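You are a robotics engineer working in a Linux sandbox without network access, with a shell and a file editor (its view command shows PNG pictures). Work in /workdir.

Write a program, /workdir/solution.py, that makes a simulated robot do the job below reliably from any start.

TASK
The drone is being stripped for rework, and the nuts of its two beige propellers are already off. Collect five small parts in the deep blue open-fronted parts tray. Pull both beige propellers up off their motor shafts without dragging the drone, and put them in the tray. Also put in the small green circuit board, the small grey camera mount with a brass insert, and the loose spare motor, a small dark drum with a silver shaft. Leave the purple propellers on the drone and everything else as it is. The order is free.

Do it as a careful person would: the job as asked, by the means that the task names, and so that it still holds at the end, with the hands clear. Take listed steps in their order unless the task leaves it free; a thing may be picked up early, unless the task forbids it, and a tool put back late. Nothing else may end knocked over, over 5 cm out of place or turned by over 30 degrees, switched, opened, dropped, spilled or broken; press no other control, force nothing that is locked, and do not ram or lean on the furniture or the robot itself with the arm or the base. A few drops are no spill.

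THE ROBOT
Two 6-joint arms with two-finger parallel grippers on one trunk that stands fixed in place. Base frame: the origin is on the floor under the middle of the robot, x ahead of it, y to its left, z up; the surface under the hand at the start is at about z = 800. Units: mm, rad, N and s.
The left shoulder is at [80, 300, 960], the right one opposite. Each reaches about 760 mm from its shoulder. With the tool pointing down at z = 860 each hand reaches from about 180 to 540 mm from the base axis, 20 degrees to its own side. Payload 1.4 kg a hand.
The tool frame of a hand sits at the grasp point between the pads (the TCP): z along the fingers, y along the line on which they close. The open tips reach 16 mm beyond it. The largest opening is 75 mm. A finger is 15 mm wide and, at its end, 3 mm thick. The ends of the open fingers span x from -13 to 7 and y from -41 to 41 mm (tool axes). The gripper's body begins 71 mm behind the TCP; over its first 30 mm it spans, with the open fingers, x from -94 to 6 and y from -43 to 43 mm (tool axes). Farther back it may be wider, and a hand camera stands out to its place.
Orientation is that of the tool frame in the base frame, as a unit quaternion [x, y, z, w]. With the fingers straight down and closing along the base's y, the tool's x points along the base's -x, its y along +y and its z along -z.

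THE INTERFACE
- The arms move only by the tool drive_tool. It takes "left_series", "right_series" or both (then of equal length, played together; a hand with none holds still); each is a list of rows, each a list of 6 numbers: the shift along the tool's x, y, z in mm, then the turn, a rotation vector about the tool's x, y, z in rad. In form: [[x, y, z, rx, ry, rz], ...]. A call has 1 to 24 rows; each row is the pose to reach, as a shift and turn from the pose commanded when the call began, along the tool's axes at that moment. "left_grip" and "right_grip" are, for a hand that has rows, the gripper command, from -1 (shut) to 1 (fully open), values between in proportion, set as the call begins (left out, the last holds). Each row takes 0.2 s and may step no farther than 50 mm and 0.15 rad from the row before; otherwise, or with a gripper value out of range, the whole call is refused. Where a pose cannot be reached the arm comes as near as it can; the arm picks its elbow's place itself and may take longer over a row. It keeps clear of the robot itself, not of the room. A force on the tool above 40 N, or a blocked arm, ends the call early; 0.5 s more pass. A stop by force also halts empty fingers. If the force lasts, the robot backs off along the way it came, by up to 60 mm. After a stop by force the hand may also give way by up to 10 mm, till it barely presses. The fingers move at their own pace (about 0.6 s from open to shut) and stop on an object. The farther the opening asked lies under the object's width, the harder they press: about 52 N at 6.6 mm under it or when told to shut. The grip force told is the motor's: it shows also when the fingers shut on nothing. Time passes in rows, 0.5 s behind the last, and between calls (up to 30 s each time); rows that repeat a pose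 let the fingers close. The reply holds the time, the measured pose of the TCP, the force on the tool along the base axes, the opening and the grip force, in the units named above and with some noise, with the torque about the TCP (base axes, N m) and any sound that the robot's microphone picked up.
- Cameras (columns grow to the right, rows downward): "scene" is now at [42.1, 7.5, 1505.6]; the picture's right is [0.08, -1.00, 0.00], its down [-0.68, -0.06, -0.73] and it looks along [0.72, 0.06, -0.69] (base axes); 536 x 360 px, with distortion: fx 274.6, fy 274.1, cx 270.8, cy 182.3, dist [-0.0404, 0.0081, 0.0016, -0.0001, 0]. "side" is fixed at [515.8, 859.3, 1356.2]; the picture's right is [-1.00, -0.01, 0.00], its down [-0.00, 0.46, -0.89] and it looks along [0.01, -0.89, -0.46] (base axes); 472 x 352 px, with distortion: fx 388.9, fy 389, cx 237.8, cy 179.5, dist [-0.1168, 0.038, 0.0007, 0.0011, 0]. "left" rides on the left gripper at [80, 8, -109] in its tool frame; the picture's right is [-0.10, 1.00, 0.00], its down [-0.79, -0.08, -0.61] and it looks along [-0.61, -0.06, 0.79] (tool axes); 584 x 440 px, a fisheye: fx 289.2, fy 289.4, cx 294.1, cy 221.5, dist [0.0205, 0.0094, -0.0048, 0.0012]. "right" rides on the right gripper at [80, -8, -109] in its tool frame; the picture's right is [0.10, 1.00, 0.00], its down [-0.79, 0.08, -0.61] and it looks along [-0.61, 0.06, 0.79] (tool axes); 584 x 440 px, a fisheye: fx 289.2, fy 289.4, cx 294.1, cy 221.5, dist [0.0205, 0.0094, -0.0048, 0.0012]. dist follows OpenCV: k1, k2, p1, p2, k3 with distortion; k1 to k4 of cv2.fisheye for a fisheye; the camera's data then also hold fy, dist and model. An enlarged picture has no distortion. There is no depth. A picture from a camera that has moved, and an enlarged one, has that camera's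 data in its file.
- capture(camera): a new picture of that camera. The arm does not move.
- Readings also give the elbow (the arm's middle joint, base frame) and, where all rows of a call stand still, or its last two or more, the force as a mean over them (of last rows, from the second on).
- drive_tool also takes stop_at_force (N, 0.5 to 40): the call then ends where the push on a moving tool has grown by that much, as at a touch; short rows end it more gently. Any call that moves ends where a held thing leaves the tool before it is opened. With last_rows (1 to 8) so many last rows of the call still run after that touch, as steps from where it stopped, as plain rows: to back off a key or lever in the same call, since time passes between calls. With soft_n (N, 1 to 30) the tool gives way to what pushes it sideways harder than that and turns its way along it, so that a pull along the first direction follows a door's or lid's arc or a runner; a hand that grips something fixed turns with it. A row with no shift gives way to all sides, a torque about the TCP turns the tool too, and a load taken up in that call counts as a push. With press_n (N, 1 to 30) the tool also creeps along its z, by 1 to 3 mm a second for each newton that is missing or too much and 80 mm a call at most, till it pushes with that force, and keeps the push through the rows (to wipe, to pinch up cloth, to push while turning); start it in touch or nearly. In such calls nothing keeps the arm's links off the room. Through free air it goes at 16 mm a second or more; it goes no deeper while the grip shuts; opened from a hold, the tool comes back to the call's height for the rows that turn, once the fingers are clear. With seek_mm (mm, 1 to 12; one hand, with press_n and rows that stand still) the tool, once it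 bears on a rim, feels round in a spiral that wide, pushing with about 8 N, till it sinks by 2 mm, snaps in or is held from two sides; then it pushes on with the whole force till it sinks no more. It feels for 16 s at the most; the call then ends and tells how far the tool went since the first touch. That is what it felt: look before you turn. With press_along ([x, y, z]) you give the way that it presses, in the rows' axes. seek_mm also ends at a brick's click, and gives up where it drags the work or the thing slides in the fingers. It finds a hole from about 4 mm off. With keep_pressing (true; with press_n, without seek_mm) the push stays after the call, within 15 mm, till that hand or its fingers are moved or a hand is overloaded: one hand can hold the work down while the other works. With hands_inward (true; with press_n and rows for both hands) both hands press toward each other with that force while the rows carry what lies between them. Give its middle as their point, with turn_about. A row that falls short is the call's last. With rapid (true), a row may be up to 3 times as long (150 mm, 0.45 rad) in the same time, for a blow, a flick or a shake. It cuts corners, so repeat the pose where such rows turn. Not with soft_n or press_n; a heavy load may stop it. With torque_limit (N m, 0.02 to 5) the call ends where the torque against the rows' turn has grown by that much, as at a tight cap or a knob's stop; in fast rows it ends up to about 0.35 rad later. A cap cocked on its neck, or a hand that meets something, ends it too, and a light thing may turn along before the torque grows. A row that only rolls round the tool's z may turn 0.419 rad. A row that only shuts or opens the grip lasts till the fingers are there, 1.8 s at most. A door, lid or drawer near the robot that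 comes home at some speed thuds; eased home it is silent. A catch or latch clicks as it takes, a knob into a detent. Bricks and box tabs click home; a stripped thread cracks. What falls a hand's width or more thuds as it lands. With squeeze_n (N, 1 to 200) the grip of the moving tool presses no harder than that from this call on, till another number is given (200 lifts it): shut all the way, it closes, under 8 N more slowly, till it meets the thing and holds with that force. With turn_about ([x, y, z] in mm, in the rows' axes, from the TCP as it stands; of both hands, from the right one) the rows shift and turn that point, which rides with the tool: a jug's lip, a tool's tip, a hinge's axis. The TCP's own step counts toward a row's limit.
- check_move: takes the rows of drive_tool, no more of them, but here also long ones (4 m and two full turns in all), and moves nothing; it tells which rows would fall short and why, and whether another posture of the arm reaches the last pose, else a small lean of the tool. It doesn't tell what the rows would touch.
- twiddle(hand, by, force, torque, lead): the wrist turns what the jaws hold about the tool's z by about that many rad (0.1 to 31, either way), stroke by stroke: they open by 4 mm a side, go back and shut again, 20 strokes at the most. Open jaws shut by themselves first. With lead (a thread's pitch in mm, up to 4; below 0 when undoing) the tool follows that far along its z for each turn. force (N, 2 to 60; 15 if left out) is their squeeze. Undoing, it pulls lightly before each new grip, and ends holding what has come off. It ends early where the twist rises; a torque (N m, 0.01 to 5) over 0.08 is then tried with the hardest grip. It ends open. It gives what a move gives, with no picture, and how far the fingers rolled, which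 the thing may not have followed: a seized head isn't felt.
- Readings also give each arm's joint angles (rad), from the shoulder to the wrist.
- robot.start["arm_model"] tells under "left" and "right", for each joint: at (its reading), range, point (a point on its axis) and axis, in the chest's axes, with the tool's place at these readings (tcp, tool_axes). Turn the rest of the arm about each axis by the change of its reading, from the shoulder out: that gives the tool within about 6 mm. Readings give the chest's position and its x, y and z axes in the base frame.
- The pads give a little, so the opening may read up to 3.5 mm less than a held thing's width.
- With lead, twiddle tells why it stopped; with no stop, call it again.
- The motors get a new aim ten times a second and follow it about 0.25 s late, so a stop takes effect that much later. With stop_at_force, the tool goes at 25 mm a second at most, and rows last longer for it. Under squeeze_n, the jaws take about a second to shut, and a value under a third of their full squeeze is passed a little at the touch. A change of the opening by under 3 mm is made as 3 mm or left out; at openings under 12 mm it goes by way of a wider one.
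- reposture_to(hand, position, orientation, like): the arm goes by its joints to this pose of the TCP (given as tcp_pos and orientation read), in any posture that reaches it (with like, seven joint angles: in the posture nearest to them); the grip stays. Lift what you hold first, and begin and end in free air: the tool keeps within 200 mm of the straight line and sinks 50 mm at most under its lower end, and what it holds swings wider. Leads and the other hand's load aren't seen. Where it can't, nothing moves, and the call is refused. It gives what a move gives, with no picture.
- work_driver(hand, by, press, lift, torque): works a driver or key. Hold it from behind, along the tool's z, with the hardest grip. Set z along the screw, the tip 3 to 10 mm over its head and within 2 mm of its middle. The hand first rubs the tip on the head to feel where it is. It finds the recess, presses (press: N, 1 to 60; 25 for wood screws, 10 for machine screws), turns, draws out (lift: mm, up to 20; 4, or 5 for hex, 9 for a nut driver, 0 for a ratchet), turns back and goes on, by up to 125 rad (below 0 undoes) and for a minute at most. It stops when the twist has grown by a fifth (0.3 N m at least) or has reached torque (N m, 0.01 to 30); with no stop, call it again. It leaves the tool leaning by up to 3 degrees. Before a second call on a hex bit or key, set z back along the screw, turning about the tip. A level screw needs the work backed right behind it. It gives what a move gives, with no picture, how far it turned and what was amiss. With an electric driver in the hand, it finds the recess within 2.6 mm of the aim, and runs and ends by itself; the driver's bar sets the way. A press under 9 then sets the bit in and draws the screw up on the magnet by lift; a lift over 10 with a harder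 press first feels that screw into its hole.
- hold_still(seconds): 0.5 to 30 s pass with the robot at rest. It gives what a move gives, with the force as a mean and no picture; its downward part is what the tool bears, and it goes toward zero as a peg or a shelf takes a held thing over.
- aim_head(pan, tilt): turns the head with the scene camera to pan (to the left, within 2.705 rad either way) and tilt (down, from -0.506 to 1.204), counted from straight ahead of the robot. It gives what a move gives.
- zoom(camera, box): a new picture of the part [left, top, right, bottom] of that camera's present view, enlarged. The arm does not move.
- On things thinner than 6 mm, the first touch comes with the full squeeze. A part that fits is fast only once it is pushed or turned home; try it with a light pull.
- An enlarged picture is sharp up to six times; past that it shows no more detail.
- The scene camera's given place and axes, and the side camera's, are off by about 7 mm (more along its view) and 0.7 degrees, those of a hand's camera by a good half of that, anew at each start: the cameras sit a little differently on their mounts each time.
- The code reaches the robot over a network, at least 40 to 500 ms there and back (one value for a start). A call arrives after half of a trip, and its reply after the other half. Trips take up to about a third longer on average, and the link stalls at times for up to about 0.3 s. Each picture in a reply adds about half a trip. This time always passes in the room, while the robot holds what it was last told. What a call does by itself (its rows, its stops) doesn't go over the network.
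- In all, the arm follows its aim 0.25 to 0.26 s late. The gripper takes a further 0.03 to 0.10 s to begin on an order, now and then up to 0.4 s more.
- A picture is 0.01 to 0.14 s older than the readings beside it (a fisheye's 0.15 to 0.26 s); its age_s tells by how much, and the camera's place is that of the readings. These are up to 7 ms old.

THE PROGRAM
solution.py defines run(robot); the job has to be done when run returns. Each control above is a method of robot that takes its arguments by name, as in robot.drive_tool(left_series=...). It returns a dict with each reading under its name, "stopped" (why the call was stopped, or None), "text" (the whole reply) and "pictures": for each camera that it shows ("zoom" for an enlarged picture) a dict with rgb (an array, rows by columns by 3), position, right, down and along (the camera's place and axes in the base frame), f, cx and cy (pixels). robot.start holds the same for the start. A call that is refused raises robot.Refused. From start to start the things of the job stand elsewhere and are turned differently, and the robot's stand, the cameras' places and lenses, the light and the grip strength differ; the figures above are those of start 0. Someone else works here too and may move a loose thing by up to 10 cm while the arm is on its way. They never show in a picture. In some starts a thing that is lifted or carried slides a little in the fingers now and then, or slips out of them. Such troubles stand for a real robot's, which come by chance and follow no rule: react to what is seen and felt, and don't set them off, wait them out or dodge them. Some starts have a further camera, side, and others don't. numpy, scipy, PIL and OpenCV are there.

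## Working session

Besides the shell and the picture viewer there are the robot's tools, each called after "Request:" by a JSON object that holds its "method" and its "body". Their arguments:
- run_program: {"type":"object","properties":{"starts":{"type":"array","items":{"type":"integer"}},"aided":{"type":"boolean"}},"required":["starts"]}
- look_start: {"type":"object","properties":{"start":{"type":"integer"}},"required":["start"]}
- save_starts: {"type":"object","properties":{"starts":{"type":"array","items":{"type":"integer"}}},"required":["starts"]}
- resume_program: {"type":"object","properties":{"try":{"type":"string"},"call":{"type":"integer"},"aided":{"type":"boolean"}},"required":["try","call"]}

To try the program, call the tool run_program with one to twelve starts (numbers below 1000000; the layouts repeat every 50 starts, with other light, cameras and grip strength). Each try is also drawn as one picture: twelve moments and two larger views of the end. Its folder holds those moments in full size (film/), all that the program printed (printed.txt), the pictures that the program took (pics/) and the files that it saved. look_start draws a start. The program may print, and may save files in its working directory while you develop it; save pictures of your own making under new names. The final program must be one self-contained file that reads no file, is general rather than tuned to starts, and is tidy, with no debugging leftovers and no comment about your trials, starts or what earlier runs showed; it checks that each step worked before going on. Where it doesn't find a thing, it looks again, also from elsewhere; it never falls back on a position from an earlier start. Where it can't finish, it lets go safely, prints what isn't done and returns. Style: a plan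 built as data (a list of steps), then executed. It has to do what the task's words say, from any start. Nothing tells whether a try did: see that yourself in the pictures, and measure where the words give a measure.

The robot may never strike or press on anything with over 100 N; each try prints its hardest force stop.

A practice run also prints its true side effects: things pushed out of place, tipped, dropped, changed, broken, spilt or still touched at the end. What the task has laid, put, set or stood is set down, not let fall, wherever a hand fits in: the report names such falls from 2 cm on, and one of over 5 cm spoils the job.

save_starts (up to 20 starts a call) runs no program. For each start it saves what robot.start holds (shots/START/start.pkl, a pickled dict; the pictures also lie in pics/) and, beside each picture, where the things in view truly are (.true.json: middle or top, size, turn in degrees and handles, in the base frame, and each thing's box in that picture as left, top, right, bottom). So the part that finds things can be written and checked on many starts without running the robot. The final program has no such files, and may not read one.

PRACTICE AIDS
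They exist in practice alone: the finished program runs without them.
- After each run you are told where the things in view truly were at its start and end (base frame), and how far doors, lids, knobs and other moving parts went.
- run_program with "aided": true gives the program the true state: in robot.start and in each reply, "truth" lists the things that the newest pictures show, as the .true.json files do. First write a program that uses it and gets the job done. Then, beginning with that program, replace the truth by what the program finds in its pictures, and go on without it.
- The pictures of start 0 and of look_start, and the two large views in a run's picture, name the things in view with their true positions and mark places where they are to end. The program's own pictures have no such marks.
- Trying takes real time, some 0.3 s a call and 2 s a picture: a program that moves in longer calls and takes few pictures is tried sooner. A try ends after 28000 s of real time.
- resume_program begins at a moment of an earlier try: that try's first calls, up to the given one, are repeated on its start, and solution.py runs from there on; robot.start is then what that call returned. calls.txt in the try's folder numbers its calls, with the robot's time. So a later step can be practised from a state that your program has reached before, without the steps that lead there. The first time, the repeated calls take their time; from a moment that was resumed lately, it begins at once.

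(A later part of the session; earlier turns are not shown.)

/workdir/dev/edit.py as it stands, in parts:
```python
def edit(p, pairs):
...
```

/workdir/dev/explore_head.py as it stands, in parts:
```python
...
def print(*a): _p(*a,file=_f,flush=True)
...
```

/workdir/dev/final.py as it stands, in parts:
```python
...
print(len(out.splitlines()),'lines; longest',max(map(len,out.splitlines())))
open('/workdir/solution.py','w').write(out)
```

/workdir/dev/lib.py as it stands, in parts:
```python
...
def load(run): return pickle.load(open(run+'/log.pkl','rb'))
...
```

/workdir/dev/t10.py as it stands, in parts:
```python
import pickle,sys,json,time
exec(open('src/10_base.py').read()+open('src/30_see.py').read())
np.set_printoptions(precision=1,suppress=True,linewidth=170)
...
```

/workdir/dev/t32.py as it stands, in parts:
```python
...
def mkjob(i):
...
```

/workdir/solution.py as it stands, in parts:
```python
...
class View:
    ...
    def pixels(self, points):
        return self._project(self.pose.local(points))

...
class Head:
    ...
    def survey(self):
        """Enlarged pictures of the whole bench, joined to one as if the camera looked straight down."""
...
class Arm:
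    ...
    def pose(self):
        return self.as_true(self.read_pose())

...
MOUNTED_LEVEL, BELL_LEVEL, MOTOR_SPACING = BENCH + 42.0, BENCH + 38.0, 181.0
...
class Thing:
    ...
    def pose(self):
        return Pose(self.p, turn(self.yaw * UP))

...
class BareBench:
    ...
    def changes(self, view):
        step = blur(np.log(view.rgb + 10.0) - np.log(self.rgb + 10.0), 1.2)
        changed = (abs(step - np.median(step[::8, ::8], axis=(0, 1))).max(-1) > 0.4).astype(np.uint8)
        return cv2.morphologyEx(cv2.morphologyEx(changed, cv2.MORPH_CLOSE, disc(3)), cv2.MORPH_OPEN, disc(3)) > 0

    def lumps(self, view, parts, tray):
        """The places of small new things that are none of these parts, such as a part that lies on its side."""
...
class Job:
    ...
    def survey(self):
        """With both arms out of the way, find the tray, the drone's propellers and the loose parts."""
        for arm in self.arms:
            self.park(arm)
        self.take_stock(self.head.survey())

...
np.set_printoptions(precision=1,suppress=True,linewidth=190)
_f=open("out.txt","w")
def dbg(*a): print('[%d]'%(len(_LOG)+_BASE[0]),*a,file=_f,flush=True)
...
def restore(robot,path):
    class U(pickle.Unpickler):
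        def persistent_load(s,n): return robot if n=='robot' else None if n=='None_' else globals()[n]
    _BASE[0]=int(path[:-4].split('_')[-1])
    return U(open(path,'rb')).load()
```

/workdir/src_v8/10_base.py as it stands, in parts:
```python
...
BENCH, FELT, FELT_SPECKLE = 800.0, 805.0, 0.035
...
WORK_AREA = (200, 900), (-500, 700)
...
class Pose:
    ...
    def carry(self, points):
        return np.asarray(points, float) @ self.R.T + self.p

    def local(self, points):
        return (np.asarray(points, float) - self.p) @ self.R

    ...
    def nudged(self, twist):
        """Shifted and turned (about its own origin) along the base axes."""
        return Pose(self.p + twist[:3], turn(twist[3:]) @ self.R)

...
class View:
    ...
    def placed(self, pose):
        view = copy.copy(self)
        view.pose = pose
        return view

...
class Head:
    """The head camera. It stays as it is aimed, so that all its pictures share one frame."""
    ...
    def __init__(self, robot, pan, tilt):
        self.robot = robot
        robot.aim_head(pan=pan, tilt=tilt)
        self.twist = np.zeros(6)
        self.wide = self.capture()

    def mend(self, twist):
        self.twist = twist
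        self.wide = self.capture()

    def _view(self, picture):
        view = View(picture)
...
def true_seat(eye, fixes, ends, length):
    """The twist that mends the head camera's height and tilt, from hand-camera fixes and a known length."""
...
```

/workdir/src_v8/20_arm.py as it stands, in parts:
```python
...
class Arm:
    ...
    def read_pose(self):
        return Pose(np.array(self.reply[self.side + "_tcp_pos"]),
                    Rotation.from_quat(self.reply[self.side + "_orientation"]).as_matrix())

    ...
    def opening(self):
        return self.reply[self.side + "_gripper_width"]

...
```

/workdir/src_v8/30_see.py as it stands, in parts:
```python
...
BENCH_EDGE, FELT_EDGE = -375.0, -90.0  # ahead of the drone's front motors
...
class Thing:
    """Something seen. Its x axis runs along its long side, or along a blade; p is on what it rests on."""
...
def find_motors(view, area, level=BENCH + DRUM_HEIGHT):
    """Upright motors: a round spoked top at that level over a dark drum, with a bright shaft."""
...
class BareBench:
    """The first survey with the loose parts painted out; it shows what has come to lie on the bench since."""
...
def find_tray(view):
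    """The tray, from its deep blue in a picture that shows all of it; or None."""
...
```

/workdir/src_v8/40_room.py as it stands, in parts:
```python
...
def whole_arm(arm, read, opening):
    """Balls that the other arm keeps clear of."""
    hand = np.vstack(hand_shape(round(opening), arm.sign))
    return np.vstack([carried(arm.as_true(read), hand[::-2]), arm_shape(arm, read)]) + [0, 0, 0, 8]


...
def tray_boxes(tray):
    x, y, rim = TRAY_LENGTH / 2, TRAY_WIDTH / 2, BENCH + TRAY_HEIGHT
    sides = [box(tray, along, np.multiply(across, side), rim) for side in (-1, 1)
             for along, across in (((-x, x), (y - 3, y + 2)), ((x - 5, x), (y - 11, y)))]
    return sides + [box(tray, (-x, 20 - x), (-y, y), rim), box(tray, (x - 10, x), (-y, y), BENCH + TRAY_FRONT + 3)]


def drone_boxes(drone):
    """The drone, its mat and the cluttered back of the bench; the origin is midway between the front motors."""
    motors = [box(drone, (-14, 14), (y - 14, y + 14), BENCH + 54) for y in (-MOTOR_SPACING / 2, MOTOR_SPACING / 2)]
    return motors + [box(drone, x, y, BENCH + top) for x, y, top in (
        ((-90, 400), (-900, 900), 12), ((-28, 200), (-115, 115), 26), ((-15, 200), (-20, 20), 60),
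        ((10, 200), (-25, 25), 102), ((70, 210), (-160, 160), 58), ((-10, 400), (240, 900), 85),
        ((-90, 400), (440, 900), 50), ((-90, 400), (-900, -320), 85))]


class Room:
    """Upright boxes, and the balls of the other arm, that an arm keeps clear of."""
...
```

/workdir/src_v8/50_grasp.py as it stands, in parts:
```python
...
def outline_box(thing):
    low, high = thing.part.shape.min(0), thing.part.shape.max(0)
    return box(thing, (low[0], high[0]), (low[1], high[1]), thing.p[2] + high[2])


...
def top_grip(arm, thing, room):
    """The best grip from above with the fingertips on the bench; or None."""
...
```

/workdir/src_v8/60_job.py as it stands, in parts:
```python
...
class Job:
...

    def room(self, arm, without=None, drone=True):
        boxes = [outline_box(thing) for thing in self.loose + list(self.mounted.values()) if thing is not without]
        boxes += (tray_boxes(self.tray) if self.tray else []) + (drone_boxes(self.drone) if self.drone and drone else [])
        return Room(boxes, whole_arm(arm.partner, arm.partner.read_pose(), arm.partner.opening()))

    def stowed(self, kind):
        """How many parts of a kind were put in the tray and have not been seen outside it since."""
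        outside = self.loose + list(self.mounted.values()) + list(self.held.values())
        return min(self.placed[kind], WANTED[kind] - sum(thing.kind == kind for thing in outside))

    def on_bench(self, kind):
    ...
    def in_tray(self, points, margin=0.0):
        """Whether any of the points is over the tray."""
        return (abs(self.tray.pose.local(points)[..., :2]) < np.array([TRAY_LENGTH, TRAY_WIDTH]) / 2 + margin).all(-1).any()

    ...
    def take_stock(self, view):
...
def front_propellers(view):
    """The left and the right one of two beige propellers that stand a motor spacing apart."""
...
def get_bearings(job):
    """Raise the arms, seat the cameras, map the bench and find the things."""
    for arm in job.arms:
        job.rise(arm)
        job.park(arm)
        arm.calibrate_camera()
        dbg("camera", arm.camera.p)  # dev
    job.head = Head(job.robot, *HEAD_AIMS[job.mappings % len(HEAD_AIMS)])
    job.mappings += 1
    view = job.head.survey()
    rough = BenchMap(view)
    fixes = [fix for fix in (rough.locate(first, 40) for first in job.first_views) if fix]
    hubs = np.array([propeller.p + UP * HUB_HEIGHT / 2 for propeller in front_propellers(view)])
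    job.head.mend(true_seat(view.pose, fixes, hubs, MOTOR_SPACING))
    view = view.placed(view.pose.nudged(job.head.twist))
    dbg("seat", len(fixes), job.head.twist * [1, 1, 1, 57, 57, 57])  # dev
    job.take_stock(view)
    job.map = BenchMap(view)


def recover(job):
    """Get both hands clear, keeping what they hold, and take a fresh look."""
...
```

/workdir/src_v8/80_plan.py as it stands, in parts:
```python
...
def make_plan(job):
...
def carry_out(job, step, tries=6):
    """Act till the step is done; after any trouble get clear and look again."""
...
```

```bash
cd /workdir && cat > dev/t75.py <<'E'
import sys,pickle,glob
__name__='x'
exec(open('/workdir/solution.py').read().replace('open("out.txt","w")','open("/dev/null","w")'))
job=restore(None,'/workdir/runs/041_start116/ck_64.pkl')
st,L=pickle.load(open('/workdir/runs/041_start116/log.pkl','rb'))
class Rep:
    def __init__(s,i): s.i=i-1
    def nxt(s,**kw): s.i+=1;return L[s.i-1][2]
    capture=zoom=nxt
ims=[job.bare.rgb]
for i in (31,56):
    job.head.robot=Rep(i);v=job.head.survey();ims.append(v.rgb)
    print(i,job.bare.lumps(v,job.loose[:2],job.tray))
ims.append(np.dstack([job.bare.changes(v)*255]*3))
u,w=v.pixels(np.array([592,240,805.])).astype(int)
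out=np.hstack([np.clip(im[max(w-130,0):w+130,max(u-130,0):u+130],0,255).astype(np.uint8) for im in ims])
cv2.imwrite('/workdir/view/phantom.png',out[...,::-1])
E
python3 dev/t75.py
```

```text
31 [array([851.2, 664.1, 800. ]), array([876.3, 386.1, 800. ]), array([869. , 200.3, 800. ]), array([ 873.8, -299.5,  800. ]), array([830.1, 148.4, 800. ]), array([793.5, 663.6, 800. ]), array([680.8, 554.4, 800. ]), array([596.1, 241.5, 800. ]), array([602.5, 527.1, 800. ]), array([ 560.5, -124.8,  800. ]), array([558.6,  14.5, 800. ]), array([433.5, -46.7, 800. ]), array([ 229.6, -292. ,  800. ]), array([231.9, 579.3, 800. ])]
56 [array([851.6, 664.1, 800. ]), array([876.3, 386.1, 800. ]), array([868.8, 200.8, 800. ]), array([ 873.7, -299.3,  800. ]), array([811.7, 513.1, 800. ]), array([793. , 663.6, 800. ]), array([762. , 522.6, 800. ]), array([680.9, 554.5, 800. ]), array([596.3, 241.5, 800. ]), array([602.5, 526.7, 800. ]), array([ 566.7, -409.5,  800. ]), array([ 560.6, -123.5,  800. ]), array([558.5,  14.2, 800. ]), array([ 229.4, -292. ,  800. ]), array([232.1, 579.2, 800. ])]
```

View /workdir/view/phantom.png

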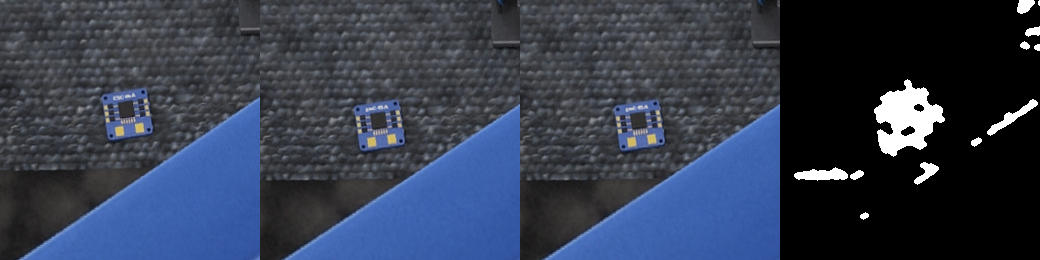

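```bash
cd /workdir && python3 - <<'E'
exec(open('/workdir/dev/edit.py').read())
edit('src/60_job.py',[("    view = view.placed(view.pose.nudged(job.head.twist))\n","    view = job.head.survey()\n"),
("    job.head.mend(true_seat(view.pose, fixes, hubs, MOTOR_SPACING))\n","    job.head.twist = true_seat(view.pose, fixes, hubs, MOTOR_SPACING)\n")])
edit('src/10_base.py',[('''    def mend(self, twist):
        self.twist = twist
        self.wide = self.capture()

''',''),("        self.twist = np.zeros(6)\n        self.wide = self.capture()\n","        self.twist, self.wide = np.zeros(6), None  # twist mends the camera's given seat\n")])
E
grep -n "\.wide\|mend(" src/*.py | cut -c1-140; grep -n "def true_seat" -A22 src/10_base.py | cut -d- -f2- | head -30
cat > dev/t76.py <<'E'
import sys,pickle,glob
__name__='x'
exec(open('/workdir/solution.py').read().replace('open("out.txt","w")','open("/dev/null","w")'))
for run in ('041_start116','041_start217','041_start71','040_start126'):
    job=restore(None,f'/workdir/runs/{run}/ck_18.pkl')
    st,L=pickle.load(open(f'/workdir/runs/{run}/log.pkl','rb'))
    class Rep:
        def __init__(s,i): s.i=i
        def nxt(s,**kw): s.i+=1;return L[s.i-1][2]
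        capture=zoom=nxt
    at=[i for i in range(19,len(L)-1) if L[i][0]=='capture' and L[i+1][0]=='zoom'][:3]
    V=[]
    for i in at: job.head.robot=Rep(i);V.append(job.head.survey())
    job.take_stock(V[0]);job.bare=None;job.take_stock(V[0])
    for v in V[1:]:
        job.take_stock(v);print(run,[t.kind for t in job.loose],[l[:2].round() for l in job.bare.lumps(v,job.loose,job.tray)])
E
dev/build.sh; python3 dev/t76.py
```

```text
src/10_base.py:214:        self.twist, self.wide = np.zeros(6), None  # twist mends the camera's given seat
src/10_base.py:225:        size = np.array([self.wide.width, self.wide.height], float)
src/10_base.py:226:        pixels = np.clip(self.wide.pixels(points).reshape(-1, 2), 0, size)
src/10_base.py:234:        wide = self.wide = self.capture()
src/60_job.py:154:        self.tray, self.blue = tray, cv2.dilate(tray_colour(self.head.wide.rgb), disc(3)) > 0
257:def true_seat(eye, fixes, ends, length):
    """The twist that mends the head camera's height and tilt, from hand-camera fixes and a known length."""
    def misfit(x):
        mended = eye.nudged(np.r_[0, 0, x[:3], 0])
        a, b = mended.hits(eye.local(ends), ends[0][2])
        misses = [(fix.pose.nudged(twist).hits(fix.rays, fix.points[:, 2:])
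                   - mended.hits(eye.local(fix.points), fix.points[:, 2:]))[:, :2].ravel()
                  for fix, twist in zip(fixes, x[3:].reshape(-1, 6))]
        return np.concatenate([[20 * (np.linalg.norm(a - b) - length), x[0] / 15, x[1] / 0.012, x[2] / 0.012]] + misses)

    scale = [1, 0.002, 0.002] + [1, 1, 1, 0.005, 0.005, 0.005] * len(fixes)
    return np.r_[0, 0, least_squares(misfit, np.zeros(len(scale)), x_scale=scale).x[:3], 0]


class BenchMap:
    """The bench top's mottling seen from straight above; tells where a hand camera really is."""

    CELL, PATCH = 1.5, 14

    def __init__(self, survey):
        self.grid = level_grid(*WORK_AREA, BENCH, self.CELL)
        light = np.log(survey.rgb.mean(-1) + 12)
        speckle, _ = survey.sample(blur(abs(blur(light, 1.0) - blur(light, 3.0)), 6.0), self.grid)
041_start116 ['mount', 'board'] []
041_start116 ['mount', 'board'] []
Traceback (most recent call last):
  File "/workdir/dev/t76.py", line 16, in <module>
    job.take_stock(v);print(run,[t.kind for t in job.loose],[l[:2].round() for l in job.bare.lumps(v,job.loose,job.tray)])
    ~~~~~~~~~~~~~~^^^
  File "<string>", line 1422, in take_stock
  File "<string>", line 1456, in front_propellers
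x.Trouble: the drone's beige propellers are not to be seen
```

```bash
cd /workdir && sed -i 's/    job.take_stock(V\[0\]);job.bare=None/    job.left.popped=True;job.take_stock(V[0]);job.bare=None/' dev/t76.py && python3 dev/t76.py; python3 - <<'E'
import pickle,numpy as np
st,L=pickle.load(open('/workdir/runs/041_start71/log.pkl','rb'))
for n,kw,o in L[6:11]:
    p=next(iter(o.get('pictures',{}).values()),None);print(n,o.get('clock'),o.get('head pan, tilt'),p and np.round(p['along'],4))
E
python3 dev/final.py && cp solution.py dev/final_v9.py && cp -r src src_v9 && grep -n "#" solution.py | grep -v "^[0-9]*:# ---\|# -- " | cut -c1-170; sed -n 1,32p solution.py
```

```text
041_start116 ['mount', 'board'] []
041_start116 ['mount', 'board'] []
041_start217 ['propeller'] [array([ 693., -158.]), array([ 668., -216.]), array([ 634., -160.])]
041_start217 [] [array([ 693., -158.]), array([ 668., -216.]), array([ 634., -160.])]
041_start71 ['propeller'] [array([756., -92.]), array([ 729., -151.]), array([694., -96.])]
041_start71 [] [array([756., -92.]), array([ 729., -152.]), array([694., -96.])]
040_start126 ['mount', 'board'] []
040_start126 ['mount', 'board'] []
aim_head 13.7 [0.12, 0.948] None
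capture None None [ 0.5789  0.0705 -0.8124]
capture None None [ 0.5789  0.0705 -0.8124]
zoom None None [ 0.5789  0.0705 -0.8124]
zoom None None [ 0.5789  0.0705 -0.8124]
unused: []
1903 lines; longest 147
214:        self.twist, self.wide = np.zeros(6), None  # twist mends the camera's given seat
361:BENDING = np.array([0, -0.49, 1, -0.51, 0, 0])  # bends the elbow without turning the hand
376:        # Joint offsets (6) and the map's shift and turn (6), tracked by a Kalman filter.
381:        self.popped = False  # whether the propeller on this arm's side has come loose
466:            if self.reply["stopped"]:  # a stop sets the aim of both hands to where they are
589:BENCH_EDGE, FELT_EDGE = -375.0, -90.0  # ahead of the drone's front motors
1479:                arm.drive([arm.commanded] * 5)  # fingers that have lost their load take a moment to shut
1643:    aim = pose.shifted(-4 * heading(arm.bearing(pose.p)) - 14 * UP)  # a pressing hand gives way outward
1834:SETBACKS = Trouble, ValueError, cv2.error  # the last two come from fits to a useless picture
"""Collect two beige propellers, a circuit board, a camera mount and a spare motor in the blue tray.

All places are kept in the frame of the head camera's map of the bench. A hand camera's picture is
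matched against that map to tell where the hand truly is, since the motors' readings are off.
Units are mm, rad and N.
"""
import collections
import contextlib
import copy
import functools
import itertools
import re
from dataclasses import dataclass, replace

import cv2
import numpy as np
from scipy.optimize import least_squares, minimize
from scipy.spatial.distance import cdist
from scipy.spatial.transform import Rotation

BENCH, FELT, FELT_SPECKLE = 800.0, 805.0, 0.035
UP = np.array([0.0, 0.0, 1.0])
FULL_OPENING = 75.0
WORK_AREA = (200, 900), (-500, 700)
rad = np.radians


class Trouble(Exception):
    """A step did not work; the plan may look again and retry it."""


# ---------------------------------------------------------------- geometry
```

Request:
{"method": "run_program", "body": {"starts": [40,41,42,43,44]}}

```text
start 40: the program ran to its end; ended at 800 s after 437 calls; force stops 0; side effects: spare motor was dropped, not set down; spare motor was let fall 8 cm into its place; picture: runs/042_start40/film.png
truly, at the start (base frame, mm): propeller middle [716.0, -32.0, 842.0], turned -90.0 degrees; parts bin middle [426.0, 319.0, 862.0], turned -125.0 degrees; propeller middle [696.0, -224.0, 842.0], turned -90.0 degrees; spare motor middle [529.0, -9.0, 802.0], turned 3.0 degrees; circuit board middle [349.0, 55.0, 801.0], turned -65.0 degrees; printed camera mount middle [525.0, -193.0, 807.0], turned 133.0 degrees; battery pack middle [660.0, 450.0, 824.0], turned -90.0 degrees; circuit board middle [650.0, 290.0, 806.0], turned -82.0 degrees; front left motor middle [698.0, -211.0, 831.0], turned to 0.0 degrees (shut 0.0, open 360.0); spare motor's bell middle [529.0, -9.0, 811.0], turned to -0.0 degrees (shut 0.0, open 360.0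); plug of the red pack middle [660.0, 577.0, 809.0], turned 0.0 degrees; battery pack middle [740.0, 480.0, 824.0], turned -90.0 degrees; battery pack middle [665.0, 660.0, 824.0], turned -90.0 degrees; front right motor middle [703.0, -30.0, 831.0], turned to 0.0 degrees (shut 0.0, open 360.0); racing drone middle [768.0, -122.0, 853.0], turned 117.0 degrees; front battery strap middle [791.0, -123.0, 865.0], turned to -0.0 degrees (shut -12.0, open 35.0)
truly, at the end (base frame, mm): propeller middle [426.0, 318.0, 810.0], turned -131.0 degrees; parts bin middle [427.0, 322.0, 862.0], turned -125.0 degrees; propeller middle [412.0, 339.0, 808.0], turned -35.0 degrees; circuit board middle [414.0, 331.0, 805.0], turned -126.0 degrees; printed camera mount middle [372.0, 363.0, 811.0], turned 145.0 degrees
truly, parts that move: front left motor turns from 0 (shut) to 360 (open) degrees: 0 at the start, -0.5 to 10.9 on the way, 10.8 at the end; spare motor's bell turns from 0 (shut) to 360 (open) degrees: -0 at the start, -0 to 0.3 on the way, 0.3 at the end; front right motor turns from 0 (shut) to 360 (open) degrees: 0 at the start, -2.2 to 1 on the way, -2.2 at the end; front battery strap turns from -12 (shut) to 35 (open) degrees: -0 at the start, -0.1 to -0 on the way, -0.1 at the end; rear left motor turns from 0 (shut) to 360 (open) degrees: 0 at the start, 0 to 0 on the way, 0 at the end; solder reel turns from 0 (shut) to 360 (open) degrees: -0 at the start, -0 to -0 on the way, -0 at the end; rear battery strap turns from -12 (shut) to 35 (open) degrees: 0 at the start, 0 to 0 on the way, 0 at the end; rear right motor turns from 0 (shut) to 360 (open) degrees: 0 at the start, 0 to 0 on the way, 0 at the end
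put the spare motor in the tray: stopped in row 8 (left hand): the held thing left the tool; the commanded pose is now the measured one
put the spare motor in the tray: no hand has a way to the motor
put the spare motor in the tray: no hand has a way to the motor
put the spare motor in the tray: no hand has a way to the motor
put the spare motor in the tray: no hand has a way to the motor
put the spare motor in the tray: no hand has a way to the motor
put the spare motor in the tray: no hand has a way to the motor
put the spare motor in the tray: no hand has a way to the motor
put the spare motor in the tray: no hand has a way to the motor
put the spare motor in the tray: no hand has a way to the motor
put the spare motor in the tray: no hand has a way to the motor
put the spare motor in the tray: no hand has a way to the motor
put the spare motor in the tray: no hand has a way to the motor
put the spare motor in the tray: no hand has a way to the motor
put the spare motor in the tray: no hand has a way to the motor
put the spare motor in the tray: no hand has a way to the motor
put the spare motor in the tray: no hand has a way to the motor
put the spare motor in the tray: no hand has a way to the motor
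Not done: put the spare motor in the tray

start 41: the program ran to its end; ended at 502 s after 259 calls; force stops 0; side effects: none; picture: runs/042_start41/film.png
truly, at the start (base frame, mm): propeller middle [716.0, 68.0, 842.0], turned -90.0 degrees; parts bin middle [477.0, 295.0, 862.0], turned 8.0 degrees; propeller middle [696.0, -124.0, 842.0], turned -90.0 degrees; spare motor middle [423.0, 64.0, 802.0], turned -38.0 degrees; circuit board middle [375.0, 119.0, 801.0], turned -148.0 degrees; printed camera mount middle [479.0, -12.0, 807.0], turned -63.0 degrees; spare motor's bell middle [423.0, 64.0, 811.0], turned to -0.0 degrees (shut 0.0, open 360.0); brass insert middle [479.0, -12.0, 817.0], slid to -0.0 (shut 0.0, open 5.0); front left motor middle [698.0, -111.0, 831.0], turned to 0.0 degrees (shut 0.0, open 360.0); circuit board middle [650.0, 390.0, 806.0], turned -82.0 degrees; battery pack middle [660.0, 550.0, 824.0], turned -90.0 degrees; solder reel middle [745.0, 270.0, 843.0], turned to -0.0 degrees (shut 0.0, open 360.0); solder dispenser middle [736.0, 270.0, 829.0], turned -90.0 degrees
truly, at the end (base frame, mm): propeller middle [506.0, 256.0, 813.0], turned -31.0 degrees; parts bin middle [479.0, 295.0, 862.0], turned 8.0 degrees; propeller middle [478.0, 318.0, 809.0], turned 106.0 degrees; spare motor middle [491.0, 216.0, 806.0], turned 60.0 degrees; circuit board middle [476.0, 320.0, 805.0], turned -172.0 degrees; printed camera mount middle [487.0, 262.0, 811.0], turned 98.0 degrees
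truly, parts that move: spare motor's bell turns from 0 (shut) to 360 (open) degrees: -0 at the start, -0 to -0 on the way, -0 at the end; brass insert slides from 0 (shut) to 5 (open) mm: -0 at the start, -0 to -0 on the way, 0 at the end; front left motor turns from 0 (shut) to 360 (open) degrees: 0 at the start, 0 to 6.6 on the way, 5.7 at the end; solder reel turns from 0 (shut) to 360 (open) degrees: -0 at the start, -0 to -0 on the way, -0 at the end; front right motor turns from 0 (shut) to 360 (open) degrees: 0 at the start, -3.4 to 0.1 on the way, -3.4 at the end; front battery strap turns from -12 (shut) to 35 (open) degrees: -0 at the start, -0.1 to -0 on the way, -0.1 at the end; rear battery strap turns from -12 (shut) to 35 (open) degrees: 0 at the start, 0 to 0 on the way, 0 at the end; rear right motor turns from 0 (shut) to 360 (open) degrees: 0 at the start, 0 to 0 on the way, 0 at the end
put the first propeller in the tray: the fingers missed the propeller
All five parts are in the tray.

start 42: the program ran to its end; ended at 402 s after 239 calls; force stops 0; side effects: none; picture: runs/042_start42/film.png
truly, at the start (base frame, mm): propeller middle [766.0, 68.0, 842.0], turned -90.0 degrees; parts bin middle [486.0, 347.0, 862.0], turned -167.0 degrees; propeller middle [746.0, -124.0, 842.0], turned -90.0 degrees; spare motor middle [472.0, 79.0, 802.0], turned -147.0 degrees; circuit board middle [427.0, 102.0, 801.0], turned -28.0 degrees; printed camera mount middle [519.0, -73.0, 807.0], turned 122.0 degrees; spare motor's bell middle [472.0, 79.0, 811.0], turned to -0.0 degrees (shut 0.0, open 360.0); front left motor middle [748.0, -111.0, 831.0], turned to 0.0 degrees (shut 0.0, open 360.0); circuit board middle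 [700.0, 390.0, 806.0], turned -82.0 degrees
truly, at the end (base frame, mm): propeller middle [485.0, 342.0, 818.0], turned -176.0 degrees; parts bin middle [486.0, 347.0, 862.0], turned -167.0 degrees; propeller middle [475.0, 359.0, 813.0], turned 165.0 degrees; spare motor middle [465.0, 420.0, 806.0], turned 166.0 degrees; circuit board middle [502.0, 285.0, 805.0], turned -168.0 degrees; printed camera mount middle [481.0, 379.0, 811.0], turned 103.0 degrees
truly, parts that move: spare motor's bell turns from 0 (shut) to 360 (open) degrees: -0 at the start, -0 to 0.2 on the way, 0.2 at the end; front left motor turns from 0 (shut) to 360 (open) degrees: 0 at the start, -37.3 to 0 on the way, -37.3 at the end; front right motor turns from 0 (shut) to 360 (open) degrees: 0 at the start, -6.6 to 0 on the way, -6.5 at the end; solder reel turns from 0 (shut) to 360 (open) degrees: -0 at the start, -0 to -0 on the way, -0 at the end; front battery strap turns from -12 (shut) to 35 (open) degrees: -0 at the start, -0.1 to -0 on the way, -0 at the end; rear battery strap turns from -12 (shut) to 35 (open) degrees: 0 at the start, 0 to 0 on the way, -0 at the end; rear left motor turns from 0 (shut) to 360 (open) degrees: 0 at the start, 0 to 0 on the way, -0 at the end; brass insert slides from 0 (shut) to 5 (open) mm: 0 at the start, 0 to 0 on the way, 0 at the end
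All five parts are in the tray.

start 43: the program ran to its end; ended at 385 s after 239 calls; force stops 0; side effects: none; picture: runs/042_start43/film.png
truly, at the start (base frame, mm): propeller middle [716.0, 68.0, 842.0], turned -90.0 degrees; parts bin middle [470.0, 357.0, 862.0], turned 46.0 degrees; propeller middle [696.0, -124.0, 842.0], turned -90.0 degrees; spare motor middle [443.0, 131.0, 802.0], turned 62.0 degrees; circuit board middle [374.0, 23.0, 801.0], turned 164.0 degrees; printed camera mount middle [538.0, 7.0, 807.0], turned 141.0 degrees; spare motor's bell middle [443.0, 131.0, 811.0], turned to -0.0 degrees (shut 0.0, open 360.0); circuit board middle [650.0, 390.0, 806.0], turned -82.0 degrees; solder reel middle [745.0, 270.0, 843.0], turned to -0.0 degrees (shut 0.0, open 360.0); solder dispenser middle [736.0, 270.0, 829.0], turned -90.0 degrees; battery pack middle [660.0, 550.0, 824.0], turned -90.0 degrees; brass insert middle [538.0, 7.0, 817.0], slid to 0.0 (shut 0.0, open 5.0); front right motor middle [703.0, 70.0, 831.0], turned to 0.0 degrees (shut 0.0, open 360.0); battery checker middle [800.0, 390.0, 817.0], turned -86.0 degrees; board holder middle [845.0, 275.0, 813.0], turned -90.0 degrees; front left motor middle [698.0, -111.0, 831.0], turned to 0.0 degrees (shut 0.0, open 360.0)
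truly, at the end (base frame, mm): propeller middle [455.0, 375.0, 814.0], turned -138.0 degrees; parts bin middle [471.0, 357.0, 862.0], turned 46.0 degrees; propeller middle [421.0, 392.0, 810.0], turned -163.0 degrees; spare motor middle [511.0, 307.0, 806.0], turned 15.0 degrees; circuit board middle [425.0, 406.0, 805.0], turned -135.0 degrees; printed camera mount middle [528.0, 328.0, 819.0], turned 141.0 degrees
truly, parts that move: spare motor's bell turns from 0 (shut) to 360 (open) degrees: -0 at the start, -0 to -0 on the way, -0 at the end; solder reel turns from 0 (shut) to 360 (open) degrees: -0 at the start, -0 to -0 on the way, -0 at the end; brass insert slides from 0 (shut) to 5 (open) mm: 0 at the start, 0 to 0 on the way, 0 at the end; front right motor turns from 0 (shut) to 360 (open) degrees: 0 at the start, -4 to 0.4 on the way, -3 at the end; front left motor turns from 0 (shut) to 360 (open) degrees: 0 at the start, -18.7 to 0.1 on the way, -18 at the end; front battery strap turns from -12 (shut) to 35 (open) degrees: -0 at the start, -0.1 to -0 on the way, -0 at the end; rear battery strap turns from -12 (shut) to 35 (open) degrees: 0 at the start, 0 to 0 on the way, -0 at the end; rear right motor turns from 0 (shut) to 360 (open) degrees: 0 at the start, 0 to 0 on the way, 0 at the end
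All five parts are in the tray.

start 44: the program ran to its end; ended at 468 s after 252 calls; force stops 0; side effects: none; picture: runs/042_start44/film.png
truly, at the start (base frame, mm): propeller middle [766.0, 118.0, 842.0], turned -90.0 degrees; parts bin middle [477.0, 377.0, 862.0], turned 125.0 degrees; propeller middle [746.0, -74.0, 842.0], turned -90.0 degrees; spare motor middle [512.0, 112.0, 802.0], turned 72.0 degrees; circuit board middle [558.0, 81.0, 801.0], turned 70.0 degrees; printed camera mount middle [454.0, 21.0, 807.0], turned 62.0 degrees; spare motor's bell middle [512.0, 112.0, 811.0], turned to -0.0 degrees (shut 0.0, open 360.0); brass insert middle [454.0, 21.0, 817.0], slid to 0.0 (shut 0.0, open 5.0); front left motor middle [748.0, -61.0, 831.0], turned to 0.0 degrees (shut 0.0, open 360.0); circuit board middle [700.0, 440.0, 806.0], turned -82.0 degrees
truly, at the end (base frame, mm): propeller middle [457.0, 352.0, 820.0], turned -68.0 degrees; parts bin middle [477.0, 377.0, 862.0], turned 125.0 degrees; propeller middle [442.0, 337.0, 809.0], turned -81.0 degrees; spare motor middle [547.0, 422.0, 806.0], turned 166.0 degrees; circuit board middle [422.0, 337.0, 805.0], turned 125.0 degrees; printed camera mount middle [484.0, 382.0, 811.0], turned 125.0 degrees
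truly, parts that move: spare motor's bell turns from 0 (shut) to 360 (open) degrees: -0 at the start, -0.2 to -0 on the way, -0.2 at the end; brass insert slides from 0 (shut) to 5 (open) mm: 0 at the start, 0 to 0 on the way, 0 at the end; front left motor turns from 0 (shut) to 360 (open) degrees: 0 at the start, -19.4 to 0 on the way, -13.7 at the end; front right motor turns from 0 (shut) to 360 (open) degrees: 0 at the start, -4.5 to 0 on the way, -3.6 at the end; front battery strap turns from -12 (shut) to 35 (open) degrees: -0 at the start, -0.1 to -0 on the way, -0.1 at the end; solder reel turns from 0 (shut) to 360 (open) degrees: -0 at the start, -0 to -0 on the way, -0 at the end; rear battery strap turns from -12 (shut) to 35 (open) degrees: 0 at the start, 0 to 0 on the way, 0 at the end; rear left motor turns from 0 (shut) to 360 (open) degrees: 0 at the start, 0 to 0 on the way, -0 at the end
put the camera mount in the tray: the mount is not where it was
All five parts are in the tray.
```

View /workdir/runs/042_start40/film.png

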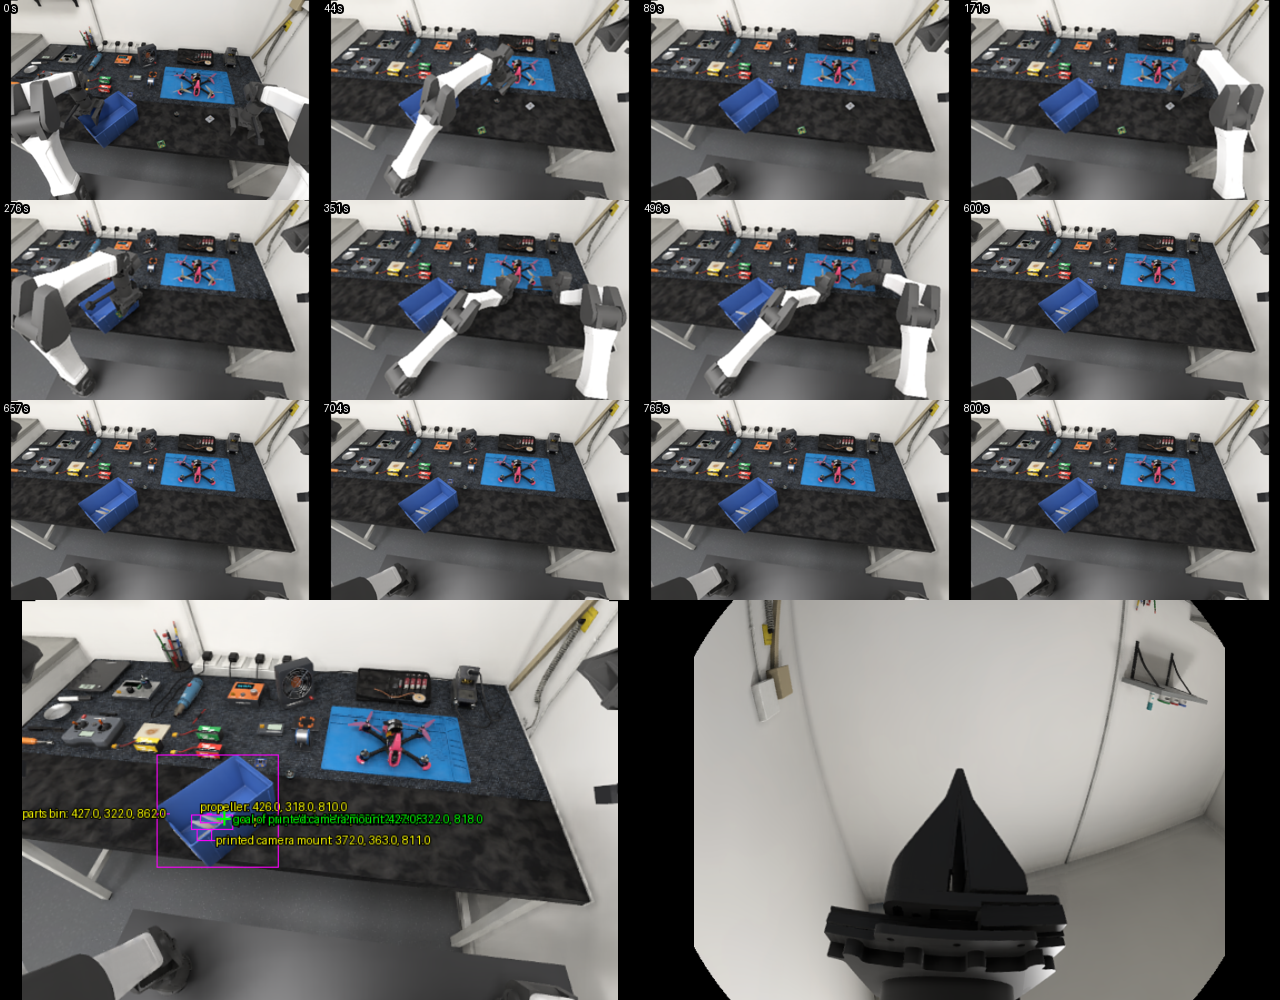

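```bash
cd /workdir && sed -n 30,42p runs/042_start40/calls.txt | cut -c1-200; ls runs/042_start40/pics | sed -n 22,44p | tr '\n' ' '; ls runs/042_start40/
```

```text
30 49.6 s drive_tool
31 51.4 s drive_tool
32 52.6 s drive_tool
33 55.4 s drive_tool
34 58.6 s drive_tool
35 60.5 s drive_tool
36 61.5 s drive_tool
37 66.0 s drive_tool
38 66.3 s capture
39 67.1 s zoom
40 67.8 s zoom
41 68.5 s zoom
42 69.2 s zoom
014_zoom.png 015_zoom.json 015_zoom.png 016_zoom.json 016_zoom.png 017_zoom.json 017_zoom.png 019_zoom.json 019_zoom.png 020_scene.json 020_scene.png 021_zoom.json 021_zoom.png 022_zoom.json 022_zoom.png 023_zoom.json 023_zoom.png 024_zoom.json 024_zoom.png 025_zoom.json 025_zoom.png 026_zoom.json 026_zoom.png calls.txt
film
film.png
pics
printed.txt
solution.py
```

```bash
cd /workdir && ls runs/042_start40/pics | grep -E "^0(3[89]|4[0-9])" | grep png | tr '\n' ' '; cat > dev/t77.py <<'E'
import sys,json,glob
__name__='x'
exec(open('/workdir/dev/final_v9.py').read())
from PIL import Image
def pic(n):
    f=glob.glob(f'/workdir/runs/042_start40/pics/{n:03d}_*.png')[0];d=json.load(open(f[:-3]+'json'));d['rgb']=np.array(Image.open(f).convert('RGB'));return d
class Rep:
    def __init__(s,i): s.i=i-1
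    def nxt(s,**kw): s.i+=1;p=pic(s.i);return {'pictures':{'scene':p,'zoom':p}}
    capture=zoom=nxt
    def aim_head(s,**k): pass
h=Head(Rep(18),0,0);a=h.survey();h.robot=Rep(38);b=h.survey()
tray=find_tray(a);bare=BareBench(a,[],tray);print(tray.p,np.degrees(tray.yaw),[t.p for t in front_propellers(a)],bare.lumps(b,[],tray),[(t.p,t.score) for t in find_motors(b,WORK_AREA)][:3])
u,w=b.pixels(np.array([590,170,805.])).astype(int)
out=np.hstack([np.clip(im[max(w-170,0):w+170,max(u-220,0):u+220],0,255).astype(np.uint8) for im in (a.rgb,b.rgb)])
cv2.imwrite('/workdir/view/m40.png',cv2.resize(out[...,::-1],None,fx=1.4,fy=1.4))
E
python3 dev/t77.py
```

```text
046_scene.png 047_zoom.png 048_zoom.png 049_zoom.png Traceback (most recent call last):
  File "/workdir/dev/t77.py", line 12, in <module>
    h=Head(Rep(18),0,0);a=h.survey();h.robot=Rep(38);b=h.survey()
                          ~~~~~~~~^^
  File "<string>", line 234, in survey
  File "<string>", line 221, in capture
  File "/workdir/dev/t77.py", line 9, in nxt
    def nxt(s,**kw): s.i+=1;p=pic(s.i);return {'pictures':{'scene':p,'zoom':p}}
                              ~~~^^^^^
  File "/workdir/dev/t77.py", line 6, in pic
    f=glob.glob(f'/workdir/runs/042_start40/pics/{n:03d}_*.png')[0];d=json.load(open(f[:-3]+'json'));d['rgb']=np.array(Image.open(f).convert('RGB'));return d
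      ~~~~~~~~~~~~~~~~~~~~~~~~~~~~~~~~~~~~~~~~~~~~~~~~~~~~~~~~~~^^^
IndexError: list index out of range
```

View /workdir/view/m40.png

```text
The path /workdir/view/m40.png does not exist. Please provide a valid path.
```

```bash
cd /workdir && ls runs/042_start40/pics | grep png | head -60 | tr '\n' ' '; sed -i 's/Rep(18)/Rep(A)/; s/Rep(38)/Rep(B)/; s/^from PIL import Image/from PIL import Image\nA,B=map(int,sys.argv[1:3])/' dev/t77.py; python3 dev/t77.py 20 46
```

```text
000_left.png 000_right.png 000_scene.png 000_side.png 004_left.png 008_right.png 010_scene.png 011_zoom.png 012_zoom.png 013_zoom.png 014_zoom.png 015_zoom.png 016_zoom.png 017_zoom.png 019_zoom.png 020_scene.png 021_zoom.png 022_zoom.png 023_zoom.png 024_zoom.png 025_zoom.png 026_zoom.png 027_zoom.png 028_zoom.png 031_left.png 033_left.png 046_scene.png 047_zoom.png 048_zoom.png 049_zoom.png 050_zoom.png 051_zoom.png 052_zoom.png 053_zoom.png 055_zoom.png 056_scene.png 057_zoom.png 058_zoom.png 059_zoom.png 060_zoom.png 061_zoom.png 062_zoom.png 063_zoom.png 065_zoom.png 066_scene.png 067_zoom.png 068_zoom.png 069_zoom.png 070_zoom.png 071_zoom.png 072_zoom.png 073_zoom.png 074_zoom.png 076_scene.png 077_zoom.png 078_zoom.png 079_zoom.png 080_zoom.png 081_zoom.png 082_zoom.png Traceback (most recent call last):
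  File "/workdir/dev/t77.py", line 13, in <module>
    h=Head(Rep(A),0,0);a=h.survey();h.robot=Rep(B);b=h.survey()
                                                     ~~~~~~~~^^
  File "<string>", line 239, in survey
  File "<string>", line 229, in zoom
  File "/workdir/dev/t77.py", line 10, in nxt
    def nxt(s,**kw): s.i+=1;p=pic(s.i);return {'pictures':{'scene':p,'zoom':p}}
                              ~~~^^^^^
  File "/workdir/dev/t77.py", line 7, in pic
    f=glob.glob(f'/workdir/runs/042_start40/pics/{n:03d}_*.png')[0];d=json.load(open(f[:-3]+'json'));d['rgb']=np.array(Image.open(f).convert('RGB'));return d
      ~~~~~~~~~~~~~~~~~~~~~~~~~~~~~~~~~~~~~~~~~~~~~~~~~~~~~~~~~~^^^
IndexError: list index out of range
```

View /workdir/view/m40.png

```text
The path /workdir/view/m40.png does not exist. Please provide a valid path.
```

```bash
cd /workdir && python3 dev/t77.py 20 66
```

```text
[424.89324675 312.56328123 800.        ] 144.15839351769293 [array([698.56373757, -38.51088321, 838.5       ]), array([ 693.29944513, -219.43640912,  838.5       ])] [array([601.1523174 , 175.97082507, 800.        ]), array([522.09892238, -16.75997118, 800.        ])] [(array([600. , 177.5, 800. ]), np.float32(1.1228144)), (array([ 504. , -186.5,  800. ]), np.float32(0.80138695)), (array([723.5, 489.5, 800. ]), np.float32(0.72842616))]
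```

View /workdir/view/m40.png

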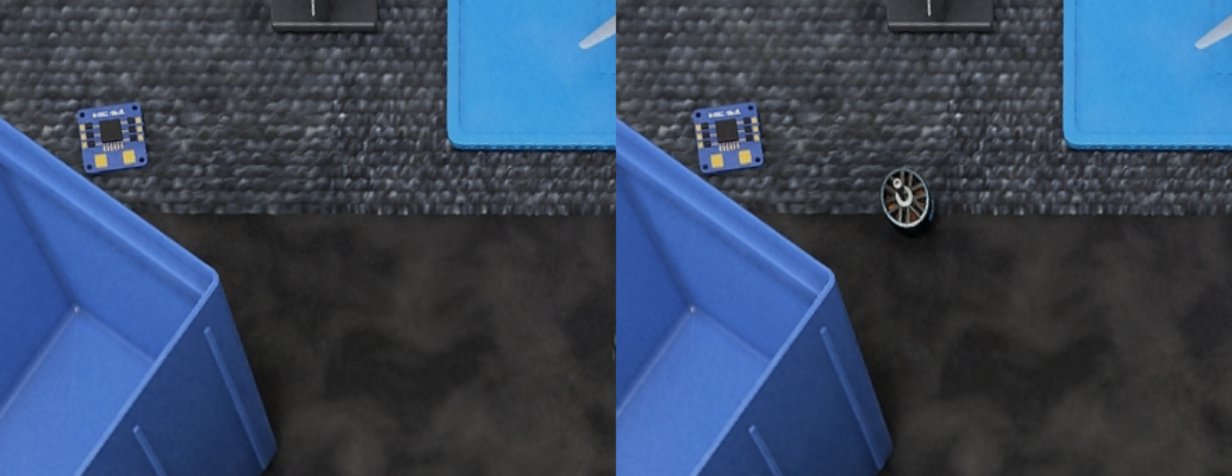

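```bash
cd /workdir && python3 - <<'E'
exec(open('/workdir/dev/edit.py').read())
edit('src/40_room.py',[('''        ((-90, 400), (-900, 900), 12), ((-28, 200), (-115, 115), 26), ((-15, 200), (-20, 20), 60),
        ((10, 200), (-25, 25), 102), ((70, 210), (-160, 160), 58), ((-10, 400), (240, 900), 85),
        ((-90, 400), (440, 900), 50), ((-90, 400), (-900, -320), 85))]
''','''        ((felt_edge, 400), (-900, 900), 12), ((-28, 200), (-115, 115), 26), ((-15, 200), (-20, 20), 60),
        ((10, 200), (-25, 25), 102), ((70, 210), (-160, 160), 58), ((-10, 400), (240, 900), 85),
        ((-90, 400), (440, 900), 50), ((-90, 400), (-900, -320), 85))]
'''),("def drone_boxes(drone):","def drone_boxes(drone, felt_edge=FELT_EDGE):")])
edit('src/60_job.py',[(('    def room(self, arm, without=None, drone=True):','    def stowed'),'''    def room(self, arm, without=None, drone=True):
        """What an arm keeps clear of. The fingertips may come down on the felt for a thing that lies on it or against it."""
        boxes = [outline_box(thing) for thing in self.loose + list(self.mounted.values()) if thing is not without]
        boxes += tray_boxes(self.tray) if self.tray else []
        if self.drone and drone:
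            at_felt = without and self.drone.pose.local(without.p)[0] > FELT_EDGE - 28
            boxes += drone_boxes(self.drone, -10.0 if at_felt else FELT_EDGE)
        return Room(boxes, whole_arm(arm.partner, arm.partner.read_pose(), arm.partner.opening()))

''')])
E
cat > dev/x_first.py <<'E'


def run(robot):
    job = Job(robot)
    for step in make_plan(job)[:2]:
        carry_out(job, step)
    recover(job)
E
cat > dev/t78.py <<'E'
import sys
__name__='x'
exec(open('/workdir/dev/t32.py').read())
rng=np.random.default_rng(0)
for kind,top in (('motor',0),('motor',1),('board',0),('mount',0),('propeller',0)):
    res=[]
    for i in range(0,29,4):
        job,L=mkjob(i)
        for _ in range(5):
            p=job.drone.pose.carry([rng.uniform(-112,-60),rng.uniform(0,430),0]);p[2]=BENCH
            if job.in_tray(p,30): continue
            t=Thing(kind,p,rng.uniform(0,6),toppled=bool(top))
            res.append(any(top_grip(a,t,job.room(a,t)) for a in job.arms))
    print(kind,top,len(res),np.mean(res).round(2),flush=True)
E
dev/build.sh; python3 dev/t78.py; dev/build.sh "" dev/x_first.py
```

```text
motor 0 40 0.78
motor 1 40 0.88
board 0 40 0.5
mount 0 38 0.63
propeller 0 40 0.48
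```

Request:
{"method": "run_program", "body": {"starts": [40], "aided": true}}

```text
start 40: the program ran to its end; ended at 137 s after 73 calls; force stops 0; side effects: none; picture: runs/043_start40/film.png
truly, at the start (base frame, mm): propeller middle [716.0, -32.0, 842.0], turned -90.0 degrees; parts bin middle [426.0, 319.0, 862.0], turned -125.0 degrees; propeller middle [696.0, -224.0, 842.0], turned -90.0 degrees; spare motor middle [529.0, -9.0, 802.0], turned 3.0 degrees; circuit board middle [349.0, 55.0, 801.0], turned -65.0 degrees; printed camera mount middle [525.0, -193.0, 807.0], turned 133.0 degrees; battery pack middle [660.0, 450.0, 824.0], turned -90.0 degrees; circuit board middle [650.0, 290.0, 806.0], turned -82.0 degrees; front left motor middle [698.0, -211.0, 831.0], turned to 0.0 degrees (shut 0.0, open 360.0); spare motor's bell middle [529.0, -9.0, 811.0], turned to -0.0 degrees (shut 0.0, open 360.0); plug of the red pack middle [660.0, 577.0, 809.0], turned 0.0 degrees; battery pack middle [740.0, 480.0, 824.0], turned -90.0 degrees; battery pack middle [665.0, 660.0, 824.0], turned -90.0 degrees; front right motor middle [703.0, -30.0, 831.0], turned to 0.0 degrees (shut 0.0, open 360.0); racing drone middle [768.0, -122.0, 853.0], turned 117.0 degrees; front battery strap middle [791.0, -123.0, 865.0], turned to -0.0 degrees (shut -12.0, open 35.0)
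truly, at the end (base frame, mm): propeller middle [716.0, -32.0, 842.0], turned -90.0 degrees; parts bin middle [426.0, 320.0, 862.0], turned -126.0 degrees; propeller middle [696.0, -224.0, 842.0], turned -90.0 degrees; spare motor middle [365.0, 364.0, 806.0], turned 106.0 degrees; circuit board middle [349.0, 55.0, 801.0], turned -65.0 degrees; printed camera mount middle [525.0, -193.0, 807.0], turned 133.0 degrees
truly, parts that move: front left motor turns from 0 (shut) to 360 (open) degrees: 0 at the start, 0 to 0 on the way, 0 at the end; spare motor's bell turns from 0 (shut) to 360 (open) degrees: -0 at the start, -0 to -0 on the way, -0 at the end; front right motor turns from 0 (shut) to 360 (open) degrees: 0 at the start, 0 to 0 on the way, 0 at the end; front battery strap turns from -12 (shut) to 35 (open) degrees: -0 at the start, -0 to -0 on the way, -0 at the end; rear left motor turns from 0 (shut) to 360 (open) degrees: 0 at the start, 0 to 0 on the way, 0 at the end; solder reel turns from 0 (shut) to 360 (open) degrees: -0 at the start, -0 to -0 on the way, -0 at the end; rear battery strap turns from -12 (shut) to 35 (open) degrees: 0 at the start, 0 to 0 on the way, 0 at the end; rear right motor turns from 0 (shut) to 360 (open) degrees: 0 at the start, 0 to 0 on the way, 0 at the end
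put the spare motor in the tray: the fingers missed the motor
```

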